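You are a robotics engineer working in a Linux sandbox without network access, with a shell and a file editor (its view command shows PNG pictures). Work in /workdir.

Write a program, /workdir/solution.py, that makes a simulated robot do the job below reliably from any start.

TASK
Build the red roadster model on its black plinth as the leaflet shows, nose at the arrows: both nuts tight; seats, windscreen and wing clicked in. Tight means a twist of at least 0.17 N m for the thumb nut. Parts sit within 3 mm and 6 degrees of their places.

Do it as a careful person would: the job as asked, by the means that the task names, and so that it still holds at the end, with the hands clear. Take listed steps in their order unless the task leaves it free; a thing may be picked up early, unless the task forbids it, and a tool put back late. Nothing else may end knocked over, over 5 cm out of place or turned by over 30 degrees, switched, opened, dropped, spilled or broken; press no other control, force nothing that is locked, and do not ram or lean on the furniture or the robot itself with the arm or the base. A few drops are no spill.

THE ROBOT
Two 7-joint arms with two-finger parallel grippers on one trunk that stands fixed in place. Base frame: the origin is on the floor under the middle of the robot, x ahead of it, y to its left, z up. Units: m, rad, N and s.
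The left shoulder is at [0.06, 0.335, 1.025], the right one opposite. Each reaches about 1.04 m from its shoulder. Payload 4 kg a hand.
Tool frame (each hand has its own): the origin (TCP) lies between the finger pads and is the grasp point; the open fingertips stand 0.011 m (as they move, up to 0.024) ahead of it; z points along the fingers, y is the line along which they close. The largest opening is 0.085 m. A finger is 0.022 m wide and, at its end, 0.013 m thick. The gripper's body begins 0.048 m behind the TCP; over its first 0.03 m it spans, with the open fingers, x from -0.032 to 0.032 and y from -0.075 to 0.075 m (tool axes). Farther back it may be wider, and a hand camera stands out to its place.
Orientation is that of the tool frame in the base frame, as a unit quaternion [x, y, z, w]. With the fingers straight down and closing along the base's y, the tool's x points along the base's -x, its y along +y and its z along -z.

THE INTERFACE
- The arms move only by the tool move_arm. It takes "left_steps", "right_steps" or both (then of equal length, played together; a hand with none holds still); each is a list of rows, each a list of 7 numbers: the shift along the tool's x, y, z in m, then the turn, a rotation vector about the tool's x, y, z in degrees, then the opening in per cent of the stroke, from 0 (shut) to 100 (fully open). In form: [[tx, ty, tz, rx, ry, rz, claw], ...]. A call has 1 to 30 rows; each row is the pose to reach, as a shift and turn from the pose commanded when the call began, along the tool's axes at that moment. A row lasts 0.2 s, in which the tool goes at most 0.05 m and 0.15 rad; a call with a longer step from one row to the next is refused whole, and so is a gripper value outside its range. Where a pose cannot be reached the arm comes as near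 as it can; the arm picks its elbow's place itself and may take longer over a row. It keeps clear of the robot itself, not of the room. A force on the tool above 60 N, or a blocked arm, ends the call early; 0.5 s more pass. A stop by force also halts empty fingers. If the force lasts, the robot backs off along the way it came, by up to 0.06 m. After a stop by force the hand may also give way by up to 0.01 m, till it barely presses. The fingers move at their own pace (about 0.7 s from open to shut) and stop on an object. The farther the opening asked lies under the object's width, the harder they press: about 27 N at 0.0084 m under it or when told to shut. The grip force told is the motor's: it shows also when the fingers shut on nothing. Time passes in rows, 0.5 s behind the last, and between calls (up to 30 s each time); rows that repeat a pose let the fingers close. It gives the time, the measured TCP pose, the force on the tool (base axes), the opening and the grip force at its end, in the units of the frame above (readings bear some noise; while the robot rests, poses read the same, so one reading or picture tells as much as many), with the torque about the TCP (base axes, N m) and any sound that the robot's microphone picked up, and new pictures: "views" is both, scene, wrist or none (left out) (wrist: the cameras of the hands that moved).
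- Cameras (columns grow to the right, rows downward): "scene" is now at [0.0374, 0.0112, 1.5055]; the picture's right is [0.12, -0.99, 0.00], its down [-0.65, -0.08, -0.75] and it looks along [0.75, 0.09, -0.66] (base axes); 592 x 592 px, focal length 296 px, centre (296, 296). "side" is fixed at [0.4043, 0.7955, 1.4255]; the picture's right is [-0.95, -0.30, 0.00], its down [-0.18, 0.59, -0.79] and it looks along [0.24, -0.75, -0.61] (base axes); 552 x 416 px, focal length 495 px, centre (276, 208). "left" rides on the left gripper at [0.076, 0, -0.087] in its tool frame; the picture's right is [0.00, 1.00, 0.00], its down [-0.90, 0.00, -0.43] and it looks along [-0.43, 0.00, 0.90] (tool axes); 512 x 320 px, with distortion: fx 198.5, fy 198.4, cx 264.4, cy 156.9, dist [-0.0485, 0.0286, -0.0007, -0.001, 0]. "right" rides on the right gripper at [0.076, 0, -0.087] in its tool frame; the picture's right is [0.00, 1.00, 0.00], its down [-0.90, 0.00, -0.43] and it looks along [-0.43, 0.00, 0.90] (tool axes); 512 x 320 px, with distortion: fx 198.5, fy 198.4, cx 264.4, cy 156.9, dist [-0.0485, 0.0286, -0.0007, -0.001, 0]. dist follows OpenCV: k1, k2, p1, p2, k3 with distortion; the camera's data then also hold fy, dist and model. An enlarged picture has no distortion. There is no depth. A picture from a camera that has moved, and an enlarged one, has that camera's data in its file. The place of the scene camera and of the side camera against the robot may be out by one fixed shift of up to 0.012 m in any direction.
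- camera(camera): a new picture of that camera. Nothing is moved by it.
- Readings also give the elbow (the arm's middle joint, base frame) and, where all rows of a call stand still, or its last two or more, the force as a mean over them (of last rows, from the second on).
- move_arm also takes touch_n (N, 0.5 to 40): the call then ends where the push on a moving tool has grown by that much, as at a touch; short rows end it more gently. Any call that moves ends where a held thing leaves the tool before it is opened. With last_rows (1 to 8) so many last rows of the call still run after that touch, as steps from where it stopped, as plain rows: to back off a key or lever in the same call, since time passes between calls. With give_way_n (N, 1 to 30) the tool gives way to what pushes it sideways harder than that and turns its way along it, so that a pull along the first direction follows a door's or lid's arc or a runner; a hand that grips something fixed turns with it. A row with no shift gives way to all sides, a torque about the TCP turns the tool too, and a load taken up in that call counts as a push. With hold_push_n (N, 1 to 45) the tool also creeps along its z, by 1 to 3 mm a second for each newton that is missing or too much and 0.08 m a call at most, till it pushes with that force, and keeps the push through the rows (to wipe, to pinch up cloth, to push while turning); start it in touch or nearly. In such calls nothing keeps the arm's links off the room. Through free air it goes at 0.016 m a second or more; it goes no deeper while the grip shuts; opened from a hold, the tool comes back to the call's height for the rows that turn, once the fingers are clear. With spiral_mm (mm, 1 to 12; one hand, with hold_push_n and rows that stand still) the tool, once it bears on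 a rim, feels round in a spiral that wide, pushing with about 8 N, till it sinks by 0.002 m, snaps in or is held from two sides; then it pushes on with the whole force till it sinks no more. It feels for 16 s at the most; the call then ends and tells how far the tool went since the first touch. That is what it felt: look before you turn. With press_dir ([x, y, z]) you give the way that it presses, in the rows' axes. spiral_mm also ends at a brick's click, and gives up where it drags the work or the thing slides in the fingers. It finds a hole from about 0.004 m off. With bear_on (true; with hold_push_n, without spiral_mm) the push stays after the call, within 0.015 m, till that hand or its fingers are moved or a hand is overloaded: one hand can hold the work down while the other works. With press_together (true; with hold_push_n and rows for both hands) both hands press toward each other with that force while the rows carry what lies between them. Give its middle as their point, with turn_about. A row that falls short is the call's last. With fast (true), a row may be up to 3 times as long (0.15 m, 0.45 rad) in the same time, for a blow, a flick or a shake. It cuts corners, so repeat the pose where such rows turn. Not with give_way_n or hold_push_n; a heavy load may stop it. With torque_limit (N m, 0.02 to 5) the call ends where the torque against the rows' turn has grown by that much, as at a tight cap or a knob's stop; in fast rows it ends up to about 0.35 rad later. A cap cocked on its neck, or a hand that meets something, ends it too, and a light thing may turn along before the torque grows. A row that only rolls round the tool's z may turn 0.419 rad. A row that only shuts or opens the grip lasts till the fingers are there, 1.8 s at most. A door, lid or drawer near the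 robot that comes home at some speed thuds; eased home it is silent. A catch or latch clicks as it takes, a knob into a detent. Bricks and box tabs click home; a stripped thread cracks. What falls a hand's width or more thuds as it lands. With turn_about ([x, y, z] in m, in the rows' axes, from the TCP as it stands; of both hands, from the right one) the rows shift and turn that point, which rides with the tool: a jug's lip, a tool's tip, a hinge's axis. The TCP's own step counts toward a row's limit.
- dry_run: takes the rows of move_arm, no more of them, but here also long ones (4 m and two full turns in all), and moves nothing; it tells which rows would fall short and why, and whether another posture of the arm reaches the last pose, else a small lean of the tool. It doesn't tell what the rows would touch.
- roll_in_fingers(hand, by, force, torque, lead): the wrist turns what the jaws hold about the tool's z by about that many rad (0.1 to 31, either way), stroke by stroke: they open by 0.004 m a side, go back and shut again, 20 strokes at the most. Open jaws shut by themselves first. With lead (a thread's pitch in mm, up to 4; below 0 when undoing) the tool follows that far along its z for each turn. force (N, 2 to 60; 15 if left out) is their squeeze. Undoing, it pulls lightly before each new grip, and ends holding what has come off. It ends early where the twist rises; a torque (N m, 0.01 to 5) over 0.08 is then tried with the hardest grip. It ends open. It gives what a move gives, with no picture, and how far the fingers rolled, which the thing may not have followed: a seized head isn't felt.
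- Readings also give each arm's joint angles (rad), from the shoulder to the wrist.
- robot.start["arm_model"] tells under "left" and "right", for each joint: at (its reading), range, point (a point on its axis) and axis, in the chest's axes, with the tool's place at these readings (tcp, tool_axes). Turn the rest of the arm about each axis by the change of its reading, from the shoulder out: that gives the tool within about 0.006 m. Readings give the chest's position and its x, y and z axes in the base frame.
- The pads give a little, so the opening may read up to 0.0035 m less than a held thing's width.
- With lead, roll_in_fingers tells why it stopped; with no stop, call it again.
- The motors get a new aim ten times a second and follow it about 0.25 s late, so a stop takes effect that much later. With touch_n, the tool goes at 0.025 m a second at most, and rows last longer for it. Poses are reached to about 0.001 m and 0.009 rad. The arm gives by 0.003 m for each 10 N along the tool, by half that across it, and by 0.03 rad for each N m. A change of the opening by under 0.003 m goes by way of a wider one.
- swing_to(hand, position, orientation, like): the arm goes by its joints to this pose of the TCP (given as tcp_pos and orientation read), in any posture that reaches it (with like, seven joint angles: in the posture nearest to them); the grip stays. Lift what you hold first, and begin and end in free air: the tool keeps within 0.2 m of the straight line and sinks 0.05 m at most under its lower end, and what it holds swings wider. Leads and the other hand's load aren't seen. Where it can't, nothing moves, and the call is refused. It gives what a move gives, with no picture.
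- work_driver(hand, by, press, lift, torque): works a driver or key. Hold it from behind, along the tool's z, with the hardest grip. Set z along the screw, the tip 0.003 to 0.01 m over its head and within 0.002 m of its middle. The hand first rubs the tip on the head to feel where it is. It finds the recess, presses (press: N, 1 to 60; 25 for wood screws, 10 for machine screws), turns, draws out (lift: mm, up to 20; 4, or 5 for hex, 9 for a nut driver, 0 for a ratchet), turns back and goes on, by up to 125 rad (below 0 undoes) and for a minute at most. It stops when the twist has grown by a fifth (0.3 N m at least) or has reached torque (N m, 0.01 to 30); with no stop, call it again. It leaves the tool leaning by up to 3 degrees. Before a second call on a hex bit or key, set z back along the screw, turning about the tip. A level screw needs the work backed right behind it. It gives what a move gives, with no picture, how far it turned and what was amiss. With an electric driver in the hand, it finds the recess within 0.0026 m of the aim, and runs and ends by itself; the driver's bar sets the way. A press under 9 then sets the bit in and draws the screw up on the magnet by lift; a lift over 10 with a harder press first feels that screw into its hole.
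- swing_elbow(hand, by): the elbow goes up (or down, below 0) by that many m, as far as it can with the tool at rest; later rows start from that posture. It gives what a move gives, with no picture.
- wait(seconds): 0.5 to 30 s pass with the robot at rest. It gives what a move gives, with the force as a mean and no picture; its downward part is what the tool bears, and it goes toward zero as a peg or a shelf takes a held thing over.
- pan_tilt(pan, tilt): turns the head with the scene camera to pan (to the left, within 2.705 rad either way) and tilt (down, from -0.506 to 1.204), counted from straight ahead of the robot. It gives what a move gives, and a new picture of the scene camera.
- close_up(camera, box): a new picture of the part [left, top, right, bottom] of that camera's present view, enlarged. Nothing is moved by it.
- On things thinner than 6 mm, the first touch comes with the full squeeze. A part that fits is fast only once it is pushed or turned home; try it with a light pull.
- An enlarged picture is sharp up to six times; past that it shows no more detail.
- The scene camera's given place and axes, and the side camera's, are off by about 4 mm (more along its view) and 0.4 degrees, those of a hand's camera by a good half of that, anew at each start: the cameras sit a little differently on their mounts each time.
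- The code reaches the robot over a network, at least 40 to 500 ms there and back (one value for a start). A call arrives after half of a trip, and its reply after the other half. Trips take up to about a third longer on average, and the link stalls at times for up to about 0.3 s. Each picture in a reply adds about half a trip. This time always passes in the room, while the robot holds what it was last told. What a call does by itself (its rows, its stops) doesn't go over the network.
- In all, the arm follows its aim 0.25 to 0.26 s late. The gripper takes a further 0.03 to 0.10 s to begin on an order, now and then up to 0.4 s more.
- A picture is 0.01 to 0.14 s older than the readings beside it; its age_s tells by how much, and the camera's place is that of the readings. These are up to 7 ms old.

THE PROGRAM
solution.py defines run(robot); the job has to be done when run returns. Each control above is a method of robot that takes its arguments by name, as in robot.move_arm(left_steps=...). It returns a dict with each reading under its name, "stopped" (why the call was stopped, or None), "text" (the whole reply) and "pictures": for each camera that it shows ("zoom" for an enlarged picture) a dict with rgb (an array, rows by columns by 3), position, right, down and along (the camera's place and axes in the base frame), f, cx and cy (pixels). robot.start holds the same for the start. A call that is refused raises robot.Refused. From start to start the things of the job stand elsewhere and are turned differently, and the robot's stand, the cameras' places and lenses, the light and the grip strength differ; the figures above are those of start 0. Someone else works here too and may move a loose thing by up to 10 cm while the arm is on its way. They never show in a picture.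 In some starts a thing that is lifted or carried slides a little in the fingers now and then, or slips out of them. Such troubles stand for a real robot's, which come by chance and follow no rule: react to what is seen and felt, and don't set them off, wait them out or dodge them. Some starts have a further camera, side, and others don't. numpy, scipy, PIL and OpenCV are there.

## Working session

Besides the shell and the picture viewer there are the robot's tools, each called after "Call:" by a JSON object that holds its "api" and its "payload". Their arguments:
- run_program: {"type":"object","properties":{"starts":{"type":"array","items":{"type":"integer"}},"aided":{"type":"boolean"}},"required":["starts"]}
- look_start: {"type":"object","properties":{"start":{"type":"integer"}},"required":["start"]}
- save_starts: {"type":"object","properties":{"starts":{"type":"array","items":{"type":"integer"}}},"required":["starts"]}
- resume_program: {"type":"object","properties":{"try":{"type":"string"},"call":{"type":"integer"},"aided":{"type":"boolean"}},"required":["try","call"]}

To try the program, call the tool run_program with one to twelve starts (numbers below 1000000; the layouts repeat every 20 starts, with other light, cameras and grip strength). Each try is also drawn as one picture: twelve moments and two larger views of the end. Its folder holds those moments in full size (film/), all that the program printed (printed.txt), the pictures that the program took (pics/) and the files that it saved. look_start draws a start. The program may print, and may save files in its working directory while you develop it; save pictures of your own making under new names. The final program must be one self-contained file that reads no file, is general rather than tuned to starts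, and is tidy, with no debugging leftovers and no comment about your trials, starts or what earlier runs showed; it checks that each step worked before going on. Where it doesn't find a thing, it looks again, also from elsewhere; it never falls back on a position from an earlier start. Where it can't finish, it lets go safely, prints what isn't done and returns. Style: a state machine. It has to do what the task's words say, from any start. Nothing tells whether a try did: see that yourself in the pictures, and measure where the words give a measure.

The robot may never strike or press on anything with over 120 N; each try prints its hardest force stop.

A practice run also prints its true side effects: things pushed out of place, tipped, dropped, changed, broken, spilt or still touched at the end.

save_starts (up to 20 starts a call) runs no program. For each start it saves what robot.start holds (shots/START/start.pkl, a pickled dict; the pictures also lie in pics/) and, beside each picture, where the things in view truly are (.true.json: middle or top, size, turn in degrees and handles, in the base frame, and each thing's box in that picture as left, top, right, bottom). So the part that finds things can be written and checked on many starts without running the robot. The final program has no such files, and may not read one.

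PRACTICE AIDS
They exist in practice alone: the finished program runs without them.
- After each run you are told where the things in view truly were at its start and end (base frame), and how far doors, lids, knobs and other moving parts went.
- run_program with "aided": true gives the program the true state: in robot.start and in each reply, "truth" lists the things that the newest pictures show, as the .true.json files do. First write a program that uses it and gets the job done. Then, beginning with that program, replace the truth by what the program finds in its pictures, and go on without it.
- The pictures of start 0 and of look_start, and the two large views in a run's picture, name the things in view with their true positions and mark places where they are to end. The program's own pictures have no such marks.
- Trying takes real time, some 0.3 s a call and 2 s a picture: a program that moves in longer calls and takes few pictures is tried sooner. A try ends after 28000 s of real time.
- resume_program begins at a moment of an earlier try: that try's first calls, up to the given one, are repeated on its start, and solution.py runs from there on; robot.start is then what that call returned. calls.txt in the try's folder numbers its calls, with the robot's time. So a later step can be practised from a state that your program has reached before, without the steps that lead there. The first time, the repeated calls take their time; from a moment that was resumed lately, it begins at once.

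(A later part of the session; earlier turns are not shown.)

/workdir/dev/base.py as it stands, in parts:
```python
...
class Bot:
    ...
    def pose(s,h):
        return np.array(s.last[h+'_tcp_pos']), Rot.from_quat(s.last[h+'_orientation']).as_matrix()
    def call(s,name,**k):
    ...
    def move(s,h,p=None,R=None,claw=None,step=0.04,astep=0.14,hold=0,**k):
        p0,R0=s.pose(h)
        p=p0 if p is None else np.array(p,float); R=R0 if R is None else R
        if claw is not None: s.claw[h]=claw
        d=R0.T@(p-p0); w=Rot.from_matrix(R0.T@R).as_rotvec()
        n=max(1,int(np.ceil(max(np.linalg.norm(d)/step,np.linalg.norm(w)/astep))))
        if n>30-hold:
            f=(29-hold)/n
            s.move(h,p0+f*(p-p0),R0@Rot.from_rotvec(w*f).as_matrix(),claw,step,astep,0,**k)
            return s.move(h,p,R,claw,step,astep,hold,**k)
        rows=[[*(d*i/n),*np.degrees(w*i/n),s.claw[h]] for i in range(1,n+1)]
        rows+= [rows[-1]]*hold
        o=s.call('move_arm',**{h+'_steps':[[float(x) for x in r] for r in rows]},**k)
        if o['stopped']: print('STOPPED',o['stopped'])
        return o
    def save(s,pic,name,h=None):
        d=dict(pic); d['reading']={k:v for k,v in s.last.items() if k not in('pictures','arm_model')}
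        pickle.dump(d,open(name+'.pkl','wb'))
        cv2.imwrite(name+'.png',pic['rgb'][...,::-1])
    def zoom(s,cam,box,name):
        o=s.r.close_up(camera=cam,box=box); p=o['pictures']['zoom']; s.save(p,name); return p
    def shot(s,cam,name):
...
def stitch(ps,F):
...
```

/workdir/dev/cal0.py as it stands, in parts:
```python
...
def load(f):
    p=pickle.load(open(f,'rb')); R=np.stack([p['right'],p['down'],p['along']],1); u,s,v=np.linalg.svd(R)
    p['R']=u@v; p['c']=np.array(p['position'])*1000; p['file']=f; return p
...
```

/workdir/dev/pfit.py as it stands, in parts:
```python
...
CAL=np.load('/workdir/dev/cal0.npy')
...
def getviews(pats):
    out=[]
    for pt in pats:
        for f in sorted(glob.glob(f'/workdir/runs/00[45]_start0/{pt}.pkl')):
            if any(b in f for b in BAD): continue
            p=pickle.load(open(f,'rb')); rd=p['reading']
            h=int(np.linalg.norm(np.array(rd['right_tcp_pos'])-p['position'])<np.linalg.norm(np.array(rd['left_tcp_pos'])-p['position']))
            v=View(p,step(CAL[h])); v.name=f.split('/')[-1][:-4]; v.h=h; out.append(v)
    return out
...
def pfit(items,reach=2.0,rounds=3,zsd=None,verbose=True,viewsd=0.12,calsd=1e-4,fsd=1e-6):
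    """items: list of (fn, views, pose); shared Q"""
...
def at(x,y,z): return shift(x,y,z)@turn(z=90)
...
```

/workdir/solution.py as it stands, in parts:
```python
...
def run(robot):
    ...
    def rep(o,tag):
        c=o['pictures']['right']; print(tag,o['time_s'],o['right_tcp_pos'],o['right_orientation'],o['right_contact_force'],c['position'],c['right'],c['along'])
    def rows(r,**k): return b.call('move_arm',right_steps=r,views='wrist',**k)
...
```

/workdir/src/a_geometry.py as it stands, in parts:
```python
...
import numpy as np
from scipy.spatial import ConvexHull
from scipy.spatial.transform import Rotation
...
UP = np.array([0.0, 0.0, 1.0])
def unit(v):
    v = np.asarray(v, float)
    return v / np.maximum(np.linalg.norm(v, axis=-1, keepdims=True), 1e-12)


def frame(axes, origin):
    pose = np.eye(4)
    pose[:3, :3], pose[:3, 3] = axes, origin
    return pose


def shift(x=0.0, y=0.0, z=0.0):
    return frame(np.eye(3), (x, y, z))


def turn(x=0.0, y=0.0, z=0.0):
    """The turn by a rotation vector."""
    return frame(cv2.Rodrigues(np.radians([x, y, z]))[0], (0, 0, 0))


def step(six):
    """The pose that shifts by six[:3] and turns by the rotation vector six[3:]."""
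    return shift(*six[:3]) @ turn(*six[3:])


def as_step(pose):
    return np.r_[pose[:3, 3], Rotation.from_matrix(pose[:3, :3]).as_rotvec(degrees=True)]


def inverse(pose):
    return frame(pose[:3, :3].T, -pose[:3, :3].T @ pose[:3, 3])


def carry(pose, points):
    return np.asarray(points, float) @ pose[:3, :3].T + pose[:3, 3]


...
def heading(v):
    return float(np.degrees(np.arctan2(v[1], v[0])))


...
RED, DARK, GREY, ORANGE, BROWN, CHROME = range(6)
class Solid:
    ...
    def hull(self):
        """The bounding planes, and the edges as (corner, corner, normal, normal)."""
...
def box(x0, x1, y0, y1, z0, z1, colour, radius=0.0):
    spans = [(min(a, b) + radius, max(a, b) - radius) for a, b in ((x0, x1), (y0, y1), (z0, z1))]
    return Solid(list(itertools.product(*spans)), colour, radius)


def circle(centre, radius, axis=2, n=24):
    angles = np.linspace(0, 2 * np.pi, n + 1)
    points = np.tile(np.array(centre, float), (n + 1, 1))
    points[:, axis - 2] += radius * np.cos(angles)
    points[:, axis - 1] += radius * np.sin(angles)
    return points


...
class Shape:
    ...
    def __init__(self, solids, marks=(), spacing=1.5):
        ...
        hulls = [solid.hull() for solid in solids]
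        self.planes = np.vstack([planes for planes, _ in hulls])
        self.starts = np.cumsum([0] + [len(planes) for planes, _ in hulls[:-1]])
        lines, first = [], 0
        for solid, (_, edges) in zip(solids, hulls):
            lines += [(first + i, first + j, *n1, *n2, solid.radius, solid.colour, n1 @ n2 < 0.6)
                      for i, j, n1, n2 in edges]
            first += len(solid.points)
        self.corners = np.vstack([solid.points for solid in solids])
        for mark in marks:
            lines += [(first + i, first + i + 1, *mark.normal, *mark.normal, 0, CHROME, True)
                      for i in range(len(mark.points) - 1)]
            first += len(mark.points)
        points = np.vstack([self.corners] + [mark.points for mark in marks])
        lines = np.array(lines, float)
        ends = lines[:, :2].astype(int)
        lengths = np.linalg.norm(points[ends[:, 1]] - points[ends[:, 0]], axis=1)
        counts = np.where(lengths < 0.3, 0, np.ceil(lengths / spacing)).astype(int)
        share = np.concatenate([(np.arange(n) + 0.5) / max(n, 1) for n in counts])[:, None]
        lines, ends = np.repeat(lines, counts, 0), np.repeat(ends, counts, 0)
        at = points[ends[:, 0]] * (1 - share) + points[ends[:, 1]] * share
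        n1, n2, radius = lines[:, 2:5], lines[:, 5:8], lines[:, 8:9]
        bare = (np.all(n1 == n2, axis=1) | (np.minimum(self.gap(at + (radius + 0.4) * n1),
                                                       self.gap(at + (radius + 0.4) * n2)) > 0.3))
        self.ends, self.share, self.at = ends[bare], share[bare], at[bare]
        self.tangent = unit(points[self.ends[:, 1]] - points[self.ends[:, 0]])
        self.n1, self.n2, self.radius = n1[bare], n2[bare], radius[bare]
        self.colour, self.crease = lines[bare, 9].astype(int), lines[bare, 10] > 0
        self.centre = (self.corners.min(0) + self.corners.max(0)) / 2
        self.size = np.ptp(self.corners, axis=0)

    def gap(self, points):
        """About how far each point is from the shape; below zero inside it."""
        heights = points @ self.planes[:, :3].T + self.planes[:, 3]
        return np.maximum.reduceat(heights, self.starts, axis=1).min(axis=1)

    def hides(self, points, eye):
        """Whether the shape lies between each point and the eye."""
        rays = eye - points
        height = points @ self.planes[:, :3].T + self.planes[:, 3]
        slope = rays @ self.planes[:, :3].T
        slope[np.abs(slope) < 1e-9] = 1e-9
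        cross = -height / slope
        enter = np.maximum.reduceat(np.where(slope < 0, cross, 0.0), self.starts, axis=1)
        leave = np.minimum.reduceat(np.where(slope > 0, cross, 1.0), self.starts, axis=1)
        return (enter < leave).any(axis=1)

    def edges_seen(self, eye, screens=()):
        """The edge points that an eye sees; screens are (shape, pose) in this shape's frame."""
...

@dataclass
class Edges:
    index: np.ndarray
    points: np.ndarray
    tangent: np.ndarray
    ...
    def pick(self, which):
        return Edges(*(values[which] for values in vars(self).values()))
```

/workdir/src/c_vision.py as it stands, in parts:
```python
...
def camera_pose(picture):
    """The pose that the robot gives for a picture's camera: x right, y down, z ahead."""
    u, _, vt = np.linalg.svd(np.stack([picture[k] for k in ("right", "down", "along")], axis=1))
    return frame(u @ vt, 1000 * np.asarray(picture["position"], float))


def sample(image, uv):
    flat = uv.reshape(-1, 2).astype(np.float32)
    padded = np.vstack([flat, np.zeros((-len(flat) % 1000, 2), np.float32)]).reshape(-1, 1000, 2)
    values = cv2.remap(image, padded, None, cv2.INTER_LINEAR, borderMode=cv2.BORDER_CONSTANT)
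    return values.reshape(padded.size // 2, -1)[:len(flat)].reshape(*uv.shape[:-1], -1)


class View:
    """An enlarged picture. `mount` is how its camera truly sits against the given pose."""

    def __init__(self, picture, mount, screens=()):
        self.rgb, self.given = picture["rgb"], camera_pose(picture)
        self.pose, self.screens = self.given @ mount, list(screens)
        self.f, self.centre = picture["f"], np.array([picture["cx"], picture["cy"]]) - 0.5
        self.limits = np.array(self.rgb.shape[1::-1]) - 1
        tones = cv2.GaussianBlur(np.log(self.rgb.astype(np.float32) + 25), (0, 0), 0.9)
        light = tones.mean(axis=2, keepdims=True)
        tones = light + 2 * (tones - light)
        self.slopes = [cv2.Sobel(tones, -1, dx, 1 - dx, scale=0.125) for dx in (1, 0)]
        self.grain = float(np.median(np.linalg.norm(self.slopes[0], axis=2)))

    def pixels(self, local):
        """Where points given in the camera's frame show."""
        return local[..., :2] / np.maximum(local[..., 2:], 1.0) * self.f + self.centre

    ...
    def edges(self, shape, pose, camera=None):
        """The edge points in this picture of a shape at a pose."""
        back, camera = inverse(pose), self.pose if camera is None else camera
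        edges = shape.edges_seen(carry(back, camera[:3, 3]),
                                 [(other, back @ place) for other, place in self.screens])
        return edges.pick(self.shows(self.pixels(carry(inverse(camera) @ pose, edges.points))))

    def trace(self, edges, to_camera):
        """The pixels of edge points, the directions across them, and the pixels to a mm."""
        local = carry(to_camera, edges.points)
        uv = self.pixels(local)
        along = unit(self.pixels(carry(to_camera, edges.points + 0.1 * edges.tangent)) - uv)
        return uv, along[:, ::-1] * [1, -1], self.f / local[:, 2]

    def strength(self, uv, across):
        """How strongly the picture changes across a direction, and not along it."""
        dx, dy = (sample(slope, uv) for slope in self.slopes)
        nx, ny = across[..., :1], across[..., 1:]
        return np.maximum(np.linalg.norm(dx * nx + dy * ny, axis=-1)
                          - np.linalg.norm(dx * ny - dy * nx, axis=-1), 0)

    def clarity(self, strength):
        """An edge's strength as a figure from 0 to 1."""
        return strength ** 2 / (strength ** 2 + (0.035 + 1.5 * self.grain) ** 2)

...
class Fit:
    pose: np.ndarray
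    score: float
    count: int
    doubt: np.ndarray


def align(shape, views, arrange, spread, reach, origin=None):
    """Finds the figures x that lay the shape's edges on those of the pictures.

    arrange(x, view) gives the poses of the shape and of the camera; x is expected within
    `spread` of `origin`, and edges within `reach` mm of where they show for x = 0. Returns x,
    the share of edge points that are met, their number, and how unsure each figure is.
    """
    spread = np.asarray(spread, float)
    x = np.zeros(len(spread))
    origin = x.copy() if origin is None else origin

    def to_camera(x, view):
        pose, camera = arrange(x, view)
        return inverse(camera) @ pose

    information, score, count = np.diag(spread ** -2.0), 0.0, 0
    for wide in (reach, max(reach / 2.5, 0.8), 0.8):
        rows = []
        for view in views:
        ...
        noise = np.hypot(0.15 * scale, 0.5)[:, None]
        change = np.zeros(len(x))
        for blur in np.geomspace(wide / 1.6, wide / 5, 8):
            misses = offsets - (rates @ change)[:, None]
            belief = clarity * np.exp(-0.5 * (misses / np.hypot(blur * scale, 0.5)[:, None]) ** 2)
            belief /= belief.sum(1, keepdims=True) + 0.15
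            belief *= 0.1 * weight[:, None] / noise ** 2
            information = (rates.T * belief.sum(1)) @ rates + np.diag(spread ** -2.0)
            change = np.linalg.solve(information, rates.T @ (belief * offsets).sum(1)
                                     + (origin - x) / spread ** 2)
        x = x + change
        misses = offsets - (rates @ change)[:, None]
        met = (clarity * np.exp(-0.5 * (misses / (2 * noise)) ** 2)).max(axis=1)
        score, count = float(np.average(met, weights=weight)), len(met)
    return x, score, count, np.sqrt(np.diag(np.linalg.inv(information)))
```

```bash
cd /workdir; for f in $(ls runs/005_start0/pics/*.json | sed -n '5,12p;118,122p'); do echo $f; cat $f | cut -c130-; echo; done; sed -n 1,40p runs/003_start0/solution.py;  for f in $(ls runs/003_start0/pics/*zoom*.json | sed -n '1,3p;12,13p'); do echo $f; cat $f | cut -c130-; echo; done
```

```text
runs/005_start0/pics/006_zoom.json
07, -0.3631], "f": 739.8, "cx": 498.1, "cy": 345.1, "age_s": 0.021}

runs/005_start0/pics/007_zoom.json
 -0.363], "f": 736.2, "cx": 1.5, "cy": 344.7, "age_s": 0.031}

runs/005_start0/pics/010_zoom.json
22, -0.3653], "f": 739.8, "cx": 505.7, "cy": 352.8, "age_s": 0.031}

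runs/005_start0/pics/011_zoom.json
2, -0.3653], "f": 737.1, "cx": 8.6, "cy": 352.5, "age_s": 0.018}

runs/005_start0/pics/013_zoom.json
1, -0.3658], "f": 739.8, "cx": 509.4, "cy": 345.1, "age_s": 0.041}

runs/005_start0/pics/014_zoom.json
22, -0.3657], "f": 737.1, "cx": 12.4, "cy": 344.9, "age_s": 0.018}

runs/005_start0/pics/019_zoom.json
, -0.7266], "f": 739.8, "cx": 505.7, "cy": 341.3, "age_s": 0.048}

runs/005_start0/pics/020_zoom.json
, -0.7266], "f": 737.1, "cx": 8.6, "cy": 341.2, "age_s": 0.025}

runs/005_start0/pics/219_zoom.json
0.0344, -0.9018], "f": 489.0, "cx": 6.1, "cy": 19.6, "age_s": 0.03}

runs/005_start0/pics/220_right.json
0.0343, -0.9018], "f": 198.5, "cx": 264.4, "cy": 156.9, "fy": 198.4, "dist": [-0.0485, 0.0286, -0.0007, -0.001, 0], "model": "radial", "age_s": 0.03}

runs/005_start0/pics/221_zoom.json
0.0344, -0.9018], "f": 490.3, "cx": 506.6, "cy": 19.4, "age_s": 0.03}

runs/005_start0/pics/222_zoom.json
0.0344, -0.9018], "f": 489.0, "cx": 6.1, "cy": 19.6, "age_s": 0.021}

runs/005_start0/pics/223_right.json
0.0344, -0.9018], "f": 198.5, "cx": 264.4, "cy": 156.9, "fy": 198.4, "dist": [-0.0485, 0.0286, -0.0007, -0.001, 0], "model": "radial", "age_s": 0.033}

import sys; sys.path.insert(0,'/workdir/dev')
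from base import *
def run(robot):
    b=Bot(robot)
    b.move('right',[0.5,-0.45,1.05],DOWN)
    o=b.move('left',[0.82,0.08,0.97],ry(-50)@DOWN,hold=2)
    b.shot('left','l0')
    for i,v in enumerate(range(0,200,45)):
        for j,u in enumerate(range(120,440,75)):
            b.zoom('left',[u,v,u+78,v+49],f'leaf_{i}_{j}')
runs/003_start0/pics/005_zoom.json
3, -0.2517], "f": 1259.0, "cx": 935.4, "cy": 1013.8, "age_s": 0.02}

runs/003_start0/pics/006_zoom.json
3, -0.2517], "f": 1252.7, "cx": 450.5, "cy": 1008.8, "age_s": 0.05}

runs/003_start0/pics/007_zoom.json
31, -0.2517], "f": 1246.5, "cx": -30.5, "cy": 1005.4, "age_s": 0.047}

runs/003_start0/pics/016_zoom.json
31, -0.2516], "f": 1282.6, "cx": 454.0, "cy": 435.8, "age_s": 0.032}

runs/003_start0/pics/017_zoom.json
31, -0.2515], "f": 1276.0, "cx": -34.6, "cy": 435.3, "age_s": 0.02}
```

```bash
cd /workdir; python3 - <<'E'
p='src/c_vision.py'; s=open(p).read()
s=s.replace('''class View:
    """An enlarged picture. `mount` is how its camera truly sits against the given pose."""
''','''def stitch(tiles):
    """One picture from overlapping close-ups of the same view, evened out in brightness."""
    if len(tiles) == 1:
        return tiles[0]
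    f, size = max(tile["f"] for tile in tiles), np.array(tiles[0]["rgb"].shape[1::-1])
    centres = np.array([(tile["cx"], tile["cy"]) for tile in tiles])
    scales = np.array([[f / tile["f"]] for tile in tiles])
    centre = (centres * scales).max(axis=0)
    whole = tuple(np.ceil(centre + ((size - centres) * scales).max(axis=0)).astype(int))
    ramps = [np.minimum(np.arange(n), np.arange(n)[::-1]).clip(0.01, 12) for n in size]
    feather = np.outer(ramps[1], ramps[0]).astype(np.float32)
    total, weights = np.zeros((*whole[::-1], 3), np.float32), np.zeros(whole[::-1], np.float32)
    for tile, own, scale in zip(tiles, centres, scales):
        warp = np.c_[scale * np.eye(2), centre - 0.5 - scale * (own - 0.5)]
        rgb = cv2.warpAffine(tile["rgb"].astype(np.float32), warp, whole, flags=cv2.INTER_CUBIC,
                             borderMode=cv2.BORDER_REPLICATE)
        weight = cv2.warpAffine(feather, warp, whole)
        both = (weight > 1) & (weights > 1)
        if both.any():
            rgb *= (total[both] / weights[both, None]).mean() / max(rgb[both].mean(), 1)
        total += rgb * weight[..., None]
        weights += weight
    gaps = weights < 1e-3
    rgb = total / np.maximum(weights, 1e-3)[..., None]
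    nearest = distance_transform_edt(gaps, return_distances=False, return_indices=True)
    return {**tiles[0], "rgb": rgb[tuple(nearest)].clip(0), "f": f, "cx": centre[0], "cy": centre[1]}


class View:
    """An enlarged picture. `mount` is how its camera truly sits against the given pose."""
''')
s=s.replace('''        self.grain = float(np.median(np.linalg.norm(self.slopes[0], axis=2)))
''','''        self.grain = float(np.median(np.linalg.norm(self.slopes[0], axis=2)))
        self.maps = {}
''')
s=s.replace('''        edges = shape.edges_seen(carry(back, camera[:3, 3]),
                                 [(other, back @ place) for other, place in self.screens])
''','''        screens = [(other, back @ place) for other, place in self.screens]
        edges = shape.edges_seen(carry(back, camera[:3, 3]), screens)
''')
s=s.replace('''        dx, dy = (sample(slope, uv) for slope in self.slopes)
        nx, ny = across[..., :1], across[..., 1:]
        return np.maximum(np.linalg.norm(dx * nx + dy * ny, axis=-1)
                          - np.linalg.norm(dx * ny - dy * nx, axis=-1), 0)
''','''        dx, dy = self.slopes if uv is None else (sample(slope, uv) for slope in self.slopes)
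        nx, ny = across[..., :1], across[..., 1:]
        return np.maximum(np.linalg.norm(dx * nx + dy * ny, axis=-1)
                          - np.linalg.norm(dx * ny - dy * nx, axis=-1), 0)
''')
s=s.replace('''

@dataclass
class Fit:''','''
    def edge_maps(self, slack):
        """For each of eight directions, the clearest edge within `slack` px of each pixel."""
        if "sharp" not in self.maps:
            ways = circle((0, 0, 0), 1, n=16)[:8, :2].astype(np.float32)
            self.maps["sharp"] = [self.clarity(self.strength(None, way)) for way in ways]
        if slack not in self.maps:
            disc = cv2.getStructuringElement(cv2.MORPH_ELLIPSE, (2 * slack + 1,) * 2)
            self.maps[slack] = np.stack([cv2.GaussianBlur(cv2.dilate(sharp, disc), (0, 0), slack / 2)
                                         for sharp in self.maps["sharp"]])
        return self.maps[slack]

    def cells(self, poses, points):
        """The rows and columns at which some points of a thing show in each of many poses."""
        poses = (inverse(self.pose) @ poses).astype(np.float32)
        local = points.astype(np.float32) @ poses[:, :3, :3].swapaxes(1, 2) + poses[:, None, :3, 3]
        uv = np.rint(self.pixels(local)).clip(0, self.limits).astype(int)
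        return uv[..., 1], uv[..., 0]

    def rate(self, edges, pose, poses, slack):
        """How well edges seen at one pose are met, within `slack` mm, at each of many near it."""
        _, across, scale = self.trace(edges, inverse(self.pose) @ pose)
        ways = np.rint(np.arctan2(across[:, 1], across[:, 0]) / np.pi * 8).astype(int) % 8
        maps = self.edge_maps(int(np.clip(round(0.7 * slack * np.median(scale)), 1, 8)))
        return maps[(ways, *self.cells(poses, edges.points))] @ edges.weight / edges.weight.sum()


@dataclass
class Fit:''')
s+='''

def fit_near(shape, views, pose, spread, pivot, reach=2.0):
    """The shape's pose close to a given one; `spread` counts in the frame `pivot`."""
    def moved(x):
        return pivot @ step(x) @ inverse(pivot) @ pose

    x, *quality = align(shape, views, lambda x, view: (moved(x), view.pose), spread, reach)
    return Fit(moved(x), *quality)


def fit_around(shape, views, pose, spread, pivot, leeway):
    """Like fit_near, but first tries all steps up to `leeway`, in mm and degrees."""
    best = fit_near(shape, views, pose, spread, pivot)
    edges = views[-1].edges(shape, pose).some(90)
    if len(edges.index) < 10:
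        return best
    lever = np.linalg.norm(carry(inverse(pivot) @ pose, edges.points), axis=1).mean()
    spans = np.array(leeway, float) * np.repeat([1, np.radians(lever)], 3)
    slack = max(1.2, (np.prod(2 * spans[spans > 0]) / 12000) ** (1 / np.count_nonzero(spans)))
    steps = np.array(list(itertools.product(*(
        np.linspace(-limit, limit, 2 * int(np.ceil(span / slack)) + 1)
        for limit, span in zip(leeway, spans)))))
    moves = np.tile(np.eye(4), (len(steps), 1, 1))
    moves[:, :3, :3] = Rotation.from_rotvec(steps[:, 3:], degrees=True).as_matrix()
    moves[:, :3, 3] = steps[:, :3]
    poses = pivot @ moves @ inverse(pivot) @ pose
    ratings = views[-1].rate(edges, pose, poses, slack)
    for start in distinct(poses, ratings, shape, 3, 2.5):
        fit = fit_near(shape, views, start, spread, start @ inverse(pose) @ pivot, max(2.0, slack))
        if fit.worth > 1.04 * best.worth:
            best = fit
    return best


def distinct(poses, ratings, shape, count, distance):
    """The best rated poses that lie some distance from each other."""
    marks = shape.centre + np.vstack([np.diag(shape.size), -np.diag(shape.size)]) / 2
    order = np.argsort(-ratings)[:2000]
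    places = marks @ poses[order, :3, :3].swapaxes(1, 2) + poses[order, None, :3, 3]
    chosen = []
    while len(order) and len(chosen) < count:
        chosen.append(poses[order[0]])
        far = np.linalg.norm(places - places[0], axis=2).max(axis=1) > distance
        order, places = order[far], places[far]
    return chosen
'''
s=s.replace('''    doubt: np.ndarray

''','''    doubt: np.ndarray

    @property
    def worth(self):
        """The share of edge points that are met, marked down where few of them show."""
        return self.score * self.count / (self.count + 10)

''')
s=s.replace('''def align(shape, views, arrange, spread, reach, origin=None):''','''def align(shape, views, arrange, spread, reach):''').replace('''    `spread` of `origin`, and edges''','''    `spread` of zero, and edges''').replace('''    origin = x.copy() if origin is None else origin
''','').replace('''            change = np.linalg.solve(information, rates.T @ (belief * offsets).sum(1)
                                     + (origin - x) / spread ** 2)''','''            pull = rates.T @ (belief * offsets).sum(1) - x / spread ** 2
            change = np.linalg.solve(information, pull)''')
open(p,'w').write(s)
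p='src/a_geometry.py'; s=open(p).read()
s+='''
    def some(self, count):
        """An even choice of so many points at most."""
        total = len(self.index)
        return self.pick(np.linspace(0, total - 1, min(count, total)).astype(int))
'''
s=s.replace('from scipy.spatial import ConvexHull','from scipy.ndimage import distance_transform_edt\nfrom scipy.spatial import ConvexHull')
s=s.replace('''        self.centre = (self.corners.min(0) + self.corners.max(0)) / 2
        self.size = np.ptp(self.corners, axis=0)
''','''        self.skin = self.at + self.radius * unit(self.n1 + self.n2)
        self.hull = self.skin[ConvexHull(self.skin).vertices]
        self.centre, self.size = (self.hull.min(0) + self.hull.max(0)) / 2, np.ptp(self.hull, axis=0)
        self.bounds = box(*np.c_[self.hull.min(0), self.hull.max(0)].ravel(), DARK).points
''').replace('''        self.corners = np.vstack([solid.points for solid in solids])
''','').replace("points = np.vstack([self.corners] + [mark.points for mark in marks])","points = np.vstack([piece.points for piece in (*solids, *marks)])")
s=s.replace('''    def hides(self, points, eye):
        """Whether the shape lies between each point and the eye."""
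        rays = eye - points
''','''    def hides(self, points, eye):
        """Whether the shape lies between each point and the eye."""
        rays = eye - points
        aside = np.linalg.norm(np.cross(unit(rays), self.centre - eye), axis=1)
        if not np.any(aside < np.linalg.norm(self.size) / 2):
            return np.zeros(len(points), bool)
''')
s=s.replace('''@dataclass
class Edges:''','''def clearance(one, pose, other, other_pose, enough=10.0):
    """About how far two shapes are from each other, up to `enough`; below zero if they overlap."""
    least = enough
    for a, b, into in ((one, other, inverse(other_pose) @ pose), (other, one, inverse(pose) @ other_pose)):
        points = carry(into, a.skin)
        points = points[np.all(np.abs(points - b.centre) < b.size / 2 + enough, axis=1)]
        if len(points):
            least = min(least, b.gap(points).min())
    return float(least)


@dataclass
class Edges:''')
open(p,'w').write(s)
E
cat > src/d_robot.py <<'E'


# ---------------------------------------------------------------------------------------------
# The robot
# ---------------------------------------------------------------------------------------------

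FULLY_OPEN = 85.0
WRIST_TO_TCP, UPPER_ARM, FOREARM = 309.5, 421.0, 314.0
LONGEST_REACH, WIDEST_TWIST, SHARPEST_BEND = 727.0, 140.0, 108.0
HANGING = turn(x=180)


class Link:
    """The robot's controls, with the latest readings."""

    def __init__(self, robot):
        self.robot, self.readings = robot, dict(robot.start)

    def call(self, control, **arguments):
        reply = getattr(self.robot, control)(**arguments)
        self.readings.update(reply)
        return reply


class Camera:
    """A camera; `given` tells its present pose as the robot has it."""

    def __init__(self, link, name, given):
        self.link, self.name, self.given, self.mount = link, name, given, np.eye(4)
        picture = link.robot.start["pictures"][name]
        self.f, self.centre = picture["f"], np.array([picture["cx"], picture["cy"]])
        self.bulge = picture.get("dist", (0, 0))[:2]
        self.size = np.array(picture["rgb"].shape[1::-1])

    @property
    def pose(self):
        return self.given() @ self.mount

    def look(self, points, detail):
        """A view of some points with at least `detail` pixels to the mm, if the lens allows."""
        local = carry(inverse(self.pose), points)
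        depth = np.maximum(local[:, 2:], 30.0)
        rays = local[:, :2] / depth
        off = np.minimum((rays ** 2).sum(1, keepdims=True), 2.0)
        uv = rays * (1 + self.bulge[0] * off + self.bulge[1] * off ** 2) * self.f + self.centre
        low, high = uv.min(0).clip(0, self.size - 20), uv.max(0).clip(20, self.size)
        extent = np.maximum(high - low, 1) / self.size
        counts = np.ceil(extent * np.clip(detail * np.median(depth) / self.f, 1, 5.5) - 0.02)
        counts = np.maximum(counts, 1).astype(int)
        span = self.size * np.clip(np.max(extent / (0.94 * counts + 0.06)), 1 / 6, 1)
        tiles = []
        for place in itertools.product(*map(range, counts)):
            middle = (low + high) / 2 + 0.94 * span * (place - (counts - 1) / 2)
            corner = (middle - span / 2).clip(0, self.size - span)
            window = [int(round(edge)) for edge in (*corner, *(corner + span))]
            tiles.append(self.link.call("close_up", camera=self.name, box=window)["pictures"]["zoom"])
        return View(stitch(tiles), self.mount)


def attitude(pose):
    """A tool's lean from hanging straight down, as a rotation vector, and the heading of its x."""
    axis = np.cross(-UP, pose[:3, 2])
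    lean = unit(axis) * np.degrees(np.arctan2(np.linalg.norm(axis), -pose[2, 2]))
    return lean, heading(turn(*-lean)[:3, :3] @ pose[:3, 0])


def tool_pose(position, lean, yaw):
    return shift(*position) @ turn(*lean) @ turn(z=yaw) @ HANGING


def wrapped(angle):
    return (angle + 180) % 360 - 180


class Arm:
    """An arm with its gripper and camera."""

    def __init__(self, link, name):
        self.link, self.name, self.side = link, name, 1 if name == "left" else -1
        model, chest = link.robot.start["arm_model"][name], link.readings["chest position"]
        self.shoulder = 1000 * (np.array(chest) + model["point"][1])
        self.wrist_way = -np.sign(np.dot(model["axis"][6], model["tool_axes"][2]))
        self.aim = FULLY_OPEN
        self.eye = inverse(self.pose) @ camera_pose(link.robot.start["pictures"][name])
        self.camera = Camera(link, name, lambda: self.pose @ self.eye)

    def reading(self, what):
        return self.link.readings[f"{self.name}_{what}"]

    @property
    def pose(self):
        return frame(Rotation.from_quat(self.reading("orientation")).as_matrix(),
                     1000 * np.array(self.reading("tcp_pos")))

    @property
    def opening(self):
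        return 1000 * self.reading("opening")

    @property
    def force(self):
        return np.array(self.reading("contact_force"))

    def span(self, pose):
        """The line from the shoulder to the wrist."""
        return carry(pose, (0, 0, -WRIST_TO_TCP)) - self.shoulder

    def twist(self, pose):
        """How far the wrist is turned from having its camera face away from the shoulder."""
        return wrapped(attitude(pose)[1] - heading(self.span(pose)))

    def reaches(self, pose):
        span = self.span(pose)
        length = np.linalg.norm(span)
        if not 300 < length < LONGEST_REACH or abs(self.twist(pose)) > WIDEST_TWIST:
            return False
        along = (length ** 2 + FOREARM ** 2 - UPPER_ARM ** 2) / (2 * length)
        upward = unit(UP - span * span[2] / length ** 2)
        forearm = unit(span / length * along - upward * np.sqrt(FOREARM ** 2 - along ** 2))
        return forearm @ pose[:3, 2] > np.cos(np.radians(SHARPEST_BEND))

    def strain(self, pose):
        """How awkward a pose is for the arm; about 1 near each of its limits."""
        return (self.twist(pose) / WIDEST_TWIST) ** 4 + np.exp(
            (np.linalg.norm(self.span(pose)) - LONGEST_REACH) / 20)

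    def path(self, goals, pace):
        """Poses a row apart through some goals, never turning the wrist past its stop."""
        here, poses = self.pose, []
        joint = self.wrist_way * np.degrees(self.reading("joint angles")[6])
        twist = joint + wrapped(self.twist(here) - joint)
        for goal in goals:
            (lean, yaw), (to_lean, to_yaw) = attitude(here), attitude(goal)
            swing = wrapped(to_yaw - yaw)
            if abs(swing) > 30:
                unwound = self.twist(goal) - twist + wrapped(heading(self.span(goal)) - heading(self.span(here)))
                swing = unwound + wrapped(swing - unwound)
            way = goal[:3, 3] - here[:3, 3]
            rows = max(np.linalg.norm(way) / pace, (np.linalg.norm(to_lean - lean) + abs(swing)) / 8)
            paces = np.ones(int(np.ceil(rows)) + 1 if rows > 1 else 1)
            paces[[0, -1]] = 0.5
            poses += [tool_pose(here[:3, 3] + share * way, lean + share * (to_lean - lean),
                                yaw + share * swing) for share in np.cumsum(paces) / paces.sum()]
            here, twist = goal, twist + swing - wrapped(heading(self.span(goal)) - heading(self.span(here)))
        return poses

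    def play(self, poses, **options):
        """Runs through poses, one to a row, and returns the reply that ends it."""
        start = self.pose
        for first in range(0, len(poses), 30):
            chunk = poses[first:first + 30]
            steps = [as_step(inverse(start) @ pose) for pose in chunk]
            rows = [[*map(float, six[:3] / 1000), *map(float, six[3:]), self.aim / 0.85] for six in steps]
            reply = self.link.call("move_arm", **{f"{self.name}_steps": rows}, **options)
            if reply["stopped"]:
                break
            start = chunk[-1]
        return reply

    def move(self, *goals, pace=40.0, rest=1, **options):
        poses = self.path(goals, pace)
        return self.play(poses + poses[-1:] * rest, **options)

    def settle(self, goal, points, within):
        """Moves, and corrects until some points that ride on the tool are where they should be."""
        for _ in range(4):
            reply = self.move(goal, pace=10)
            miss = np.linalg.norm(carry(self.pose, points) - carry(goal, points), axis=-1).max()
            if reply["stopped"] or miss < within:
                break
        return reply

    def set_fingers(self, opening):
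        self.aim = float(np.clip(opening, 0, FULLY_OPEN))
        return self.play([self.pose])

    def fingers(self):
        """The fingers as they stand now, as a shape and its pose."""
        return fingers_shape(round(self.opening)), self.pose
E
grep -n "tool_axes" -r /workdir/start0 2>/dev/null | head -2; python3 - <<'E'
import pickle,numpy as np
from scipy.spatial.transform import Rotation as R
for i in (0,5,9):
    s=pickle.load(open(f'/workdir/shots/{i}/start.pkl','rb'))
    for h in('left','right'):
        print(R.from_quat(s[h+'_orientation']).as_matrix().round(4).tolist(), s['arm_model'][h]['tool_axes'], s['arm_model'][h]['point'][1], s['pictures'][h]['f'],s['pictures'][h]['dist'],s['pictures'][h]['position']-s[h+'_tcp_pos'],s['pictures'][h]['along'])
E
```

```text
[[-1.0, 0.0, 0.0], [0.0, 1.0, 0.0], [0.0, 0.0, -1.0]] [[-1.0, 0.0001, -0.0001], [0.0001, 1.0, -0.0001], [0.0001, -0.0001, -1.0]] [0.0595, 0.3354, 0.0] 198.5 [-0.0485  0.0286 -0.0007 -0.001   0.    ] [-0.0752 -0.0005  0.0869] [ 0.4313 -0.0013 -0.9022]
[[-1.0, 0.0, 0.0], [0.0, 1.0, 0.0], [0.0, 0.0, -1.0]] [[-1.0, -0.0004, -0.0002], [-0.0004, 1.0, 0.0002], [0.0002, 0.0002, -1.0]] [0.0575, -0.3347, 0.0] 198.5 [-0.0485  0.0286 -0.0007 -0.001   0.    ] [-0.0759 -0.0007  0.0866] [ 4.314e-01 -8.000e-04 -9.021e-01]
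[[-1.0, 0.0, 0.0], [0.0, 1.0, 0.0], [0.0, 0.0, -1.0]] [[-1.0, 0.0004, 0.0001], [0.0004, 1.0, 0.0], [-0.0001, 0.0, -1.0]] [0.0606, 0.3353, 0.0] 198.5 [-0.0485  0.0286 -0.0007 -0.001   0.    ] [-0.0752 -0.0004  0.0867] [ 4.311e-01 -6.000e-04 -9.023e-01]
[[-1.0, 0.0, 0.0], [0.0, 1.0, 0.0], [0.0, 0.0, -1.0]] [[-1.0, 0.0005, -0.0007], [0.0005, 1.0, 0.0001], [0.0007, 0.0001, -1.0]] [0.057, -0.3344, 0.0] 198.5 [-0.0485  0.0286 -0.0007 -0.001   0.    ] [-0.0757 -0.0005  0.0863] [ 4.321e-01 -4.000e-04 -9.019e-01]
[[-1.0, 0.002, 0.0], [0.002, 1.0, 0.0], [0.0, 0.0, -1.0]] [[-1.0, 0.0006, 0.0], [0.0006, 1.0, 0.0], [0.0, 0.0, -1.0]] [0.0585, 0.3352, 0.0] 198.5 [-0.0485  0.0286 -0.0007 -0.001   0.    ] [-0.0754 -0.0005  0.0867] [ 0.432  -0.0016 -0.9019]
[[-1.0, 0.002, 0.0], [0.002, 1.0, 0.0], [0.0, 0.0, -1.0]] [[-1.0, 0.0011, -0.0008], [0.0011, 1.0, 0.0002], [0.0008, 0.0002, -1.0]] [0.0565, -0.3341, 0.0] 198.5 [-0.0485  0.0286 -0.0007 -0.001   0.    ] [-0.076  -0.0004  0.0866] [ 0.433  -0.0014 -0.9014]
```

```bash
cd /workdir; python3 - <<'E'
p='src/c_vision.py'; s=open(p).read()
s=s.replace('''    """An enlarged picture. `mount` is how its camera truly sits against the given pose."""

    def __init__(self, picture, mount, screens=()):
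        self.rgb, self.given = picture["rgb"], camera_pose(picture)
        self.pose, self.screens = self.given @ mount, list(screens)
''','''    """An enlarged picture. Its screens are the (shape, pose) that may hide what is looked for."""

    def __init__(self, picture, camera):
        self.rgb, self.given, self.camera = picture["rgb"], camera_pose(picture), camera
        self.screens = []
''')
s=s.replace('''    def pixels(self, local):''','''    @property
    def pose(self):
        return self.given @ self.camera.mount

    def pixels(self, local):''')
s+='''

def calibrate(shape, pose, views, reach):
    """Finds the pose of a level shape together with how each camera truly sits on its mount."""
    cameras = list(dict.fromkeys(view.camera for view in views))

    def arrange(x, view):
        first = 6 + 6 * cameras.index(view.camera)
        return pose @ step(x[:6]), view.pose @ step(x[first:first + 6])

    spread = np.concatenate([(10, 10, 10, 0.05, 0.05, 2)] + [camera.spread for camera in cameras])
    x, *quality = align(shape, views, arrange, spread, reach)
    for camera, change in zip(cameras, x[6:].reshape(-1, 6)):
        camera.mount = camera.mount @ step(change)
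    return Fit(pose @ step(x[:6]), *quality)
'''
open(p,'w').write(s)
p='src/d_robot.py'; s=open(p).read()
s=s.replace('View(stitch(tiles), self.mount)','View(stitch(tiles), self)')
s=s.replace('''    """A camera; `given` tells its present pose as the robot has it."""

    def __init__(self, link, name, given):
        self.link, self.name, self.given, self.mount = link, name, given, np.eye(4)
''','''    """A camera. `given()` is its pose as the robot has it, `mount` the error of that pose."""

    def __init__(self, link, name, given, doubt):
        self.link, self.name, self.given = link, name, given
        self.mount, self.spread = np.eye(4), np.repeat(doubt, 3)
''').replace("lambda: self.pose @ self.eye)","lambda: self.pose @ self.eye, (2.5, 0.3))")
open(p,'w').write(s)
p='dev/pfit.py'; s=open(p).read()
s=s.replace("v=View(p,step(CAL[h]))","v=View(p,CAMS[h])").replace("BAD=[","class Cam:\n    def __init__(s,m): s.mount=m; s.spread=np.repeat((2.5,.3),3)\nCAMS=[Cam(step(c)) for c in CAL]\nBAD=[")
open(p,'w').write(s)
E
cat > /tmp/s.py <<'E'
import sys; sys.path.insert(0,'/workdir/dev')
from pfit import *
rng=np.random.default_rng(0); sh=plinth_shape(); true=at(597.47,39.34,759.55)
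vs=getviews(['plinth_f_180_0','plinth_f_270_45','plinth_r_90_45','plinth_r_0_0','plinthR_-180_10','plinthR_-270_40','plinthR_-90_30'])
print([v.rgb.shape for v in vs])
for k in range(6):
    for h in(0,1): CAMS[h].mount=step(CAL[h])@step(rng.normal(size=6)*CAMS[h].spread)
    pose=step(np.r_[rng.uniform(-20,20,2),rng.uniform(-12,12),0,0,0])@true@turn(z=rng.uniform(-1.5,1.5)); t=time.time()
    f=fit_around(sh,vs[:1],pose,(5,5,5,.5,.5,2),pose,(26,26,16,0,0,2)); print('first',f.score,as_step(inverse(true)@f.pose),time.time()-t); pose=at(*f.pose[:3,3])@turn(z=heading(f.pose[:3,0])-90)
    for n in range(2,len(vs)+1):
        f=calibrate(sh,pose,vs[:n],7 if n in(2,5) else 4); pose=f.pose
    f=calibrate(sh,pose,vs,2)
    print('  %.2f'%f.score,as_step(inverse(true)@f.pose),*[as_step(inverse(step(CAL[h]))@CAMS[h].mount) for h in(0,1)],'%.1f'%(time.time()-t))
E
python3 /tmp/s.py
```

```text
[(913, 1520, 3), (895, 1520, 3), (934, 1023, 3), (904, 1520, 3), (634, 1029, 3), (634, 1029, 3), (635, 1027, 3)]
first 0.9445049885167973 [ 0.05  0.47 -1.45 -0.12 -0.02 -0.14] 3.10776424407959
  0.86 [-0.2  -0.01 -0.1  -0.02  0.1   0.13] [-0.38 -0.09  0.29 -0.01  0.07 -0.09] [-0.68 -0.71  0.43 -0.12  0.18 -0.1 ] 6.4
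first 0.9426596319942752 [ 1.04 -0.82 -0.9  -0.35  0.23 -0.35] 1.2353711128234863
  0.86 [-0.2  -0.01 -0.1  -0.02  0.1   0.13] [-0.38 -0.09  0.29 -0.01  0.07 -0.09] [-0.68 -0.71  0.43 -0.12  0.18 -0.1 ] 5.1
first 0.9440129195763537 [ 1.02  1.1   0.07 -0.18 -0.11 -0.02] 0.8489391803741455
  0.86 [-0.2  -0.01 -0.1  -0.02  0.1   0.13] [-0.37 -0.09  0.29 -0.01  0.07 -0.09] [-0.68 -0.71  0.43 -0.12  0.18 -0.1 ] 4.4
first 0.9451364097629081 [-4.77  4.76  1.17  0.25  0.15 -0.15] 1.188385248184204
  0.86 [-0.2  -0.01 -0.1  -0.02  0.1   0.13] [-0.37 -0.09  0.29 -0.01  0.07 -0.09] [-0.68 -0.71  0.43 -0.12  0.18 -0.1 ] 4.6
first 0.9363807209019024 [-0.71 -1.38 -3.9  -0.36  0.01  0.73] 0.7665627002716064
  0.86 [-0.2  -0.01 -0.1  -0.02  0.1   0.13] [-0.38 -0.09  0.29 -0.01  0.07 -0.09] [-0.68 -0.71  0.43 -0.12  0.18 -0.1 ] 3.7
first 0.945185524510083 [ 0.51 -0.31  0.24  0.22 -0.19 -0.31] 0.9741373062133789
  0.86 [-0.2  -0.01 -0.09 -0.02  0.1   0.13] [-0.38 -0.09  0.29 -0.01  0.07 -0.09] [-0.68 -0.71  0.43 -0.12  0.18 -0.1 ] 4.5
```

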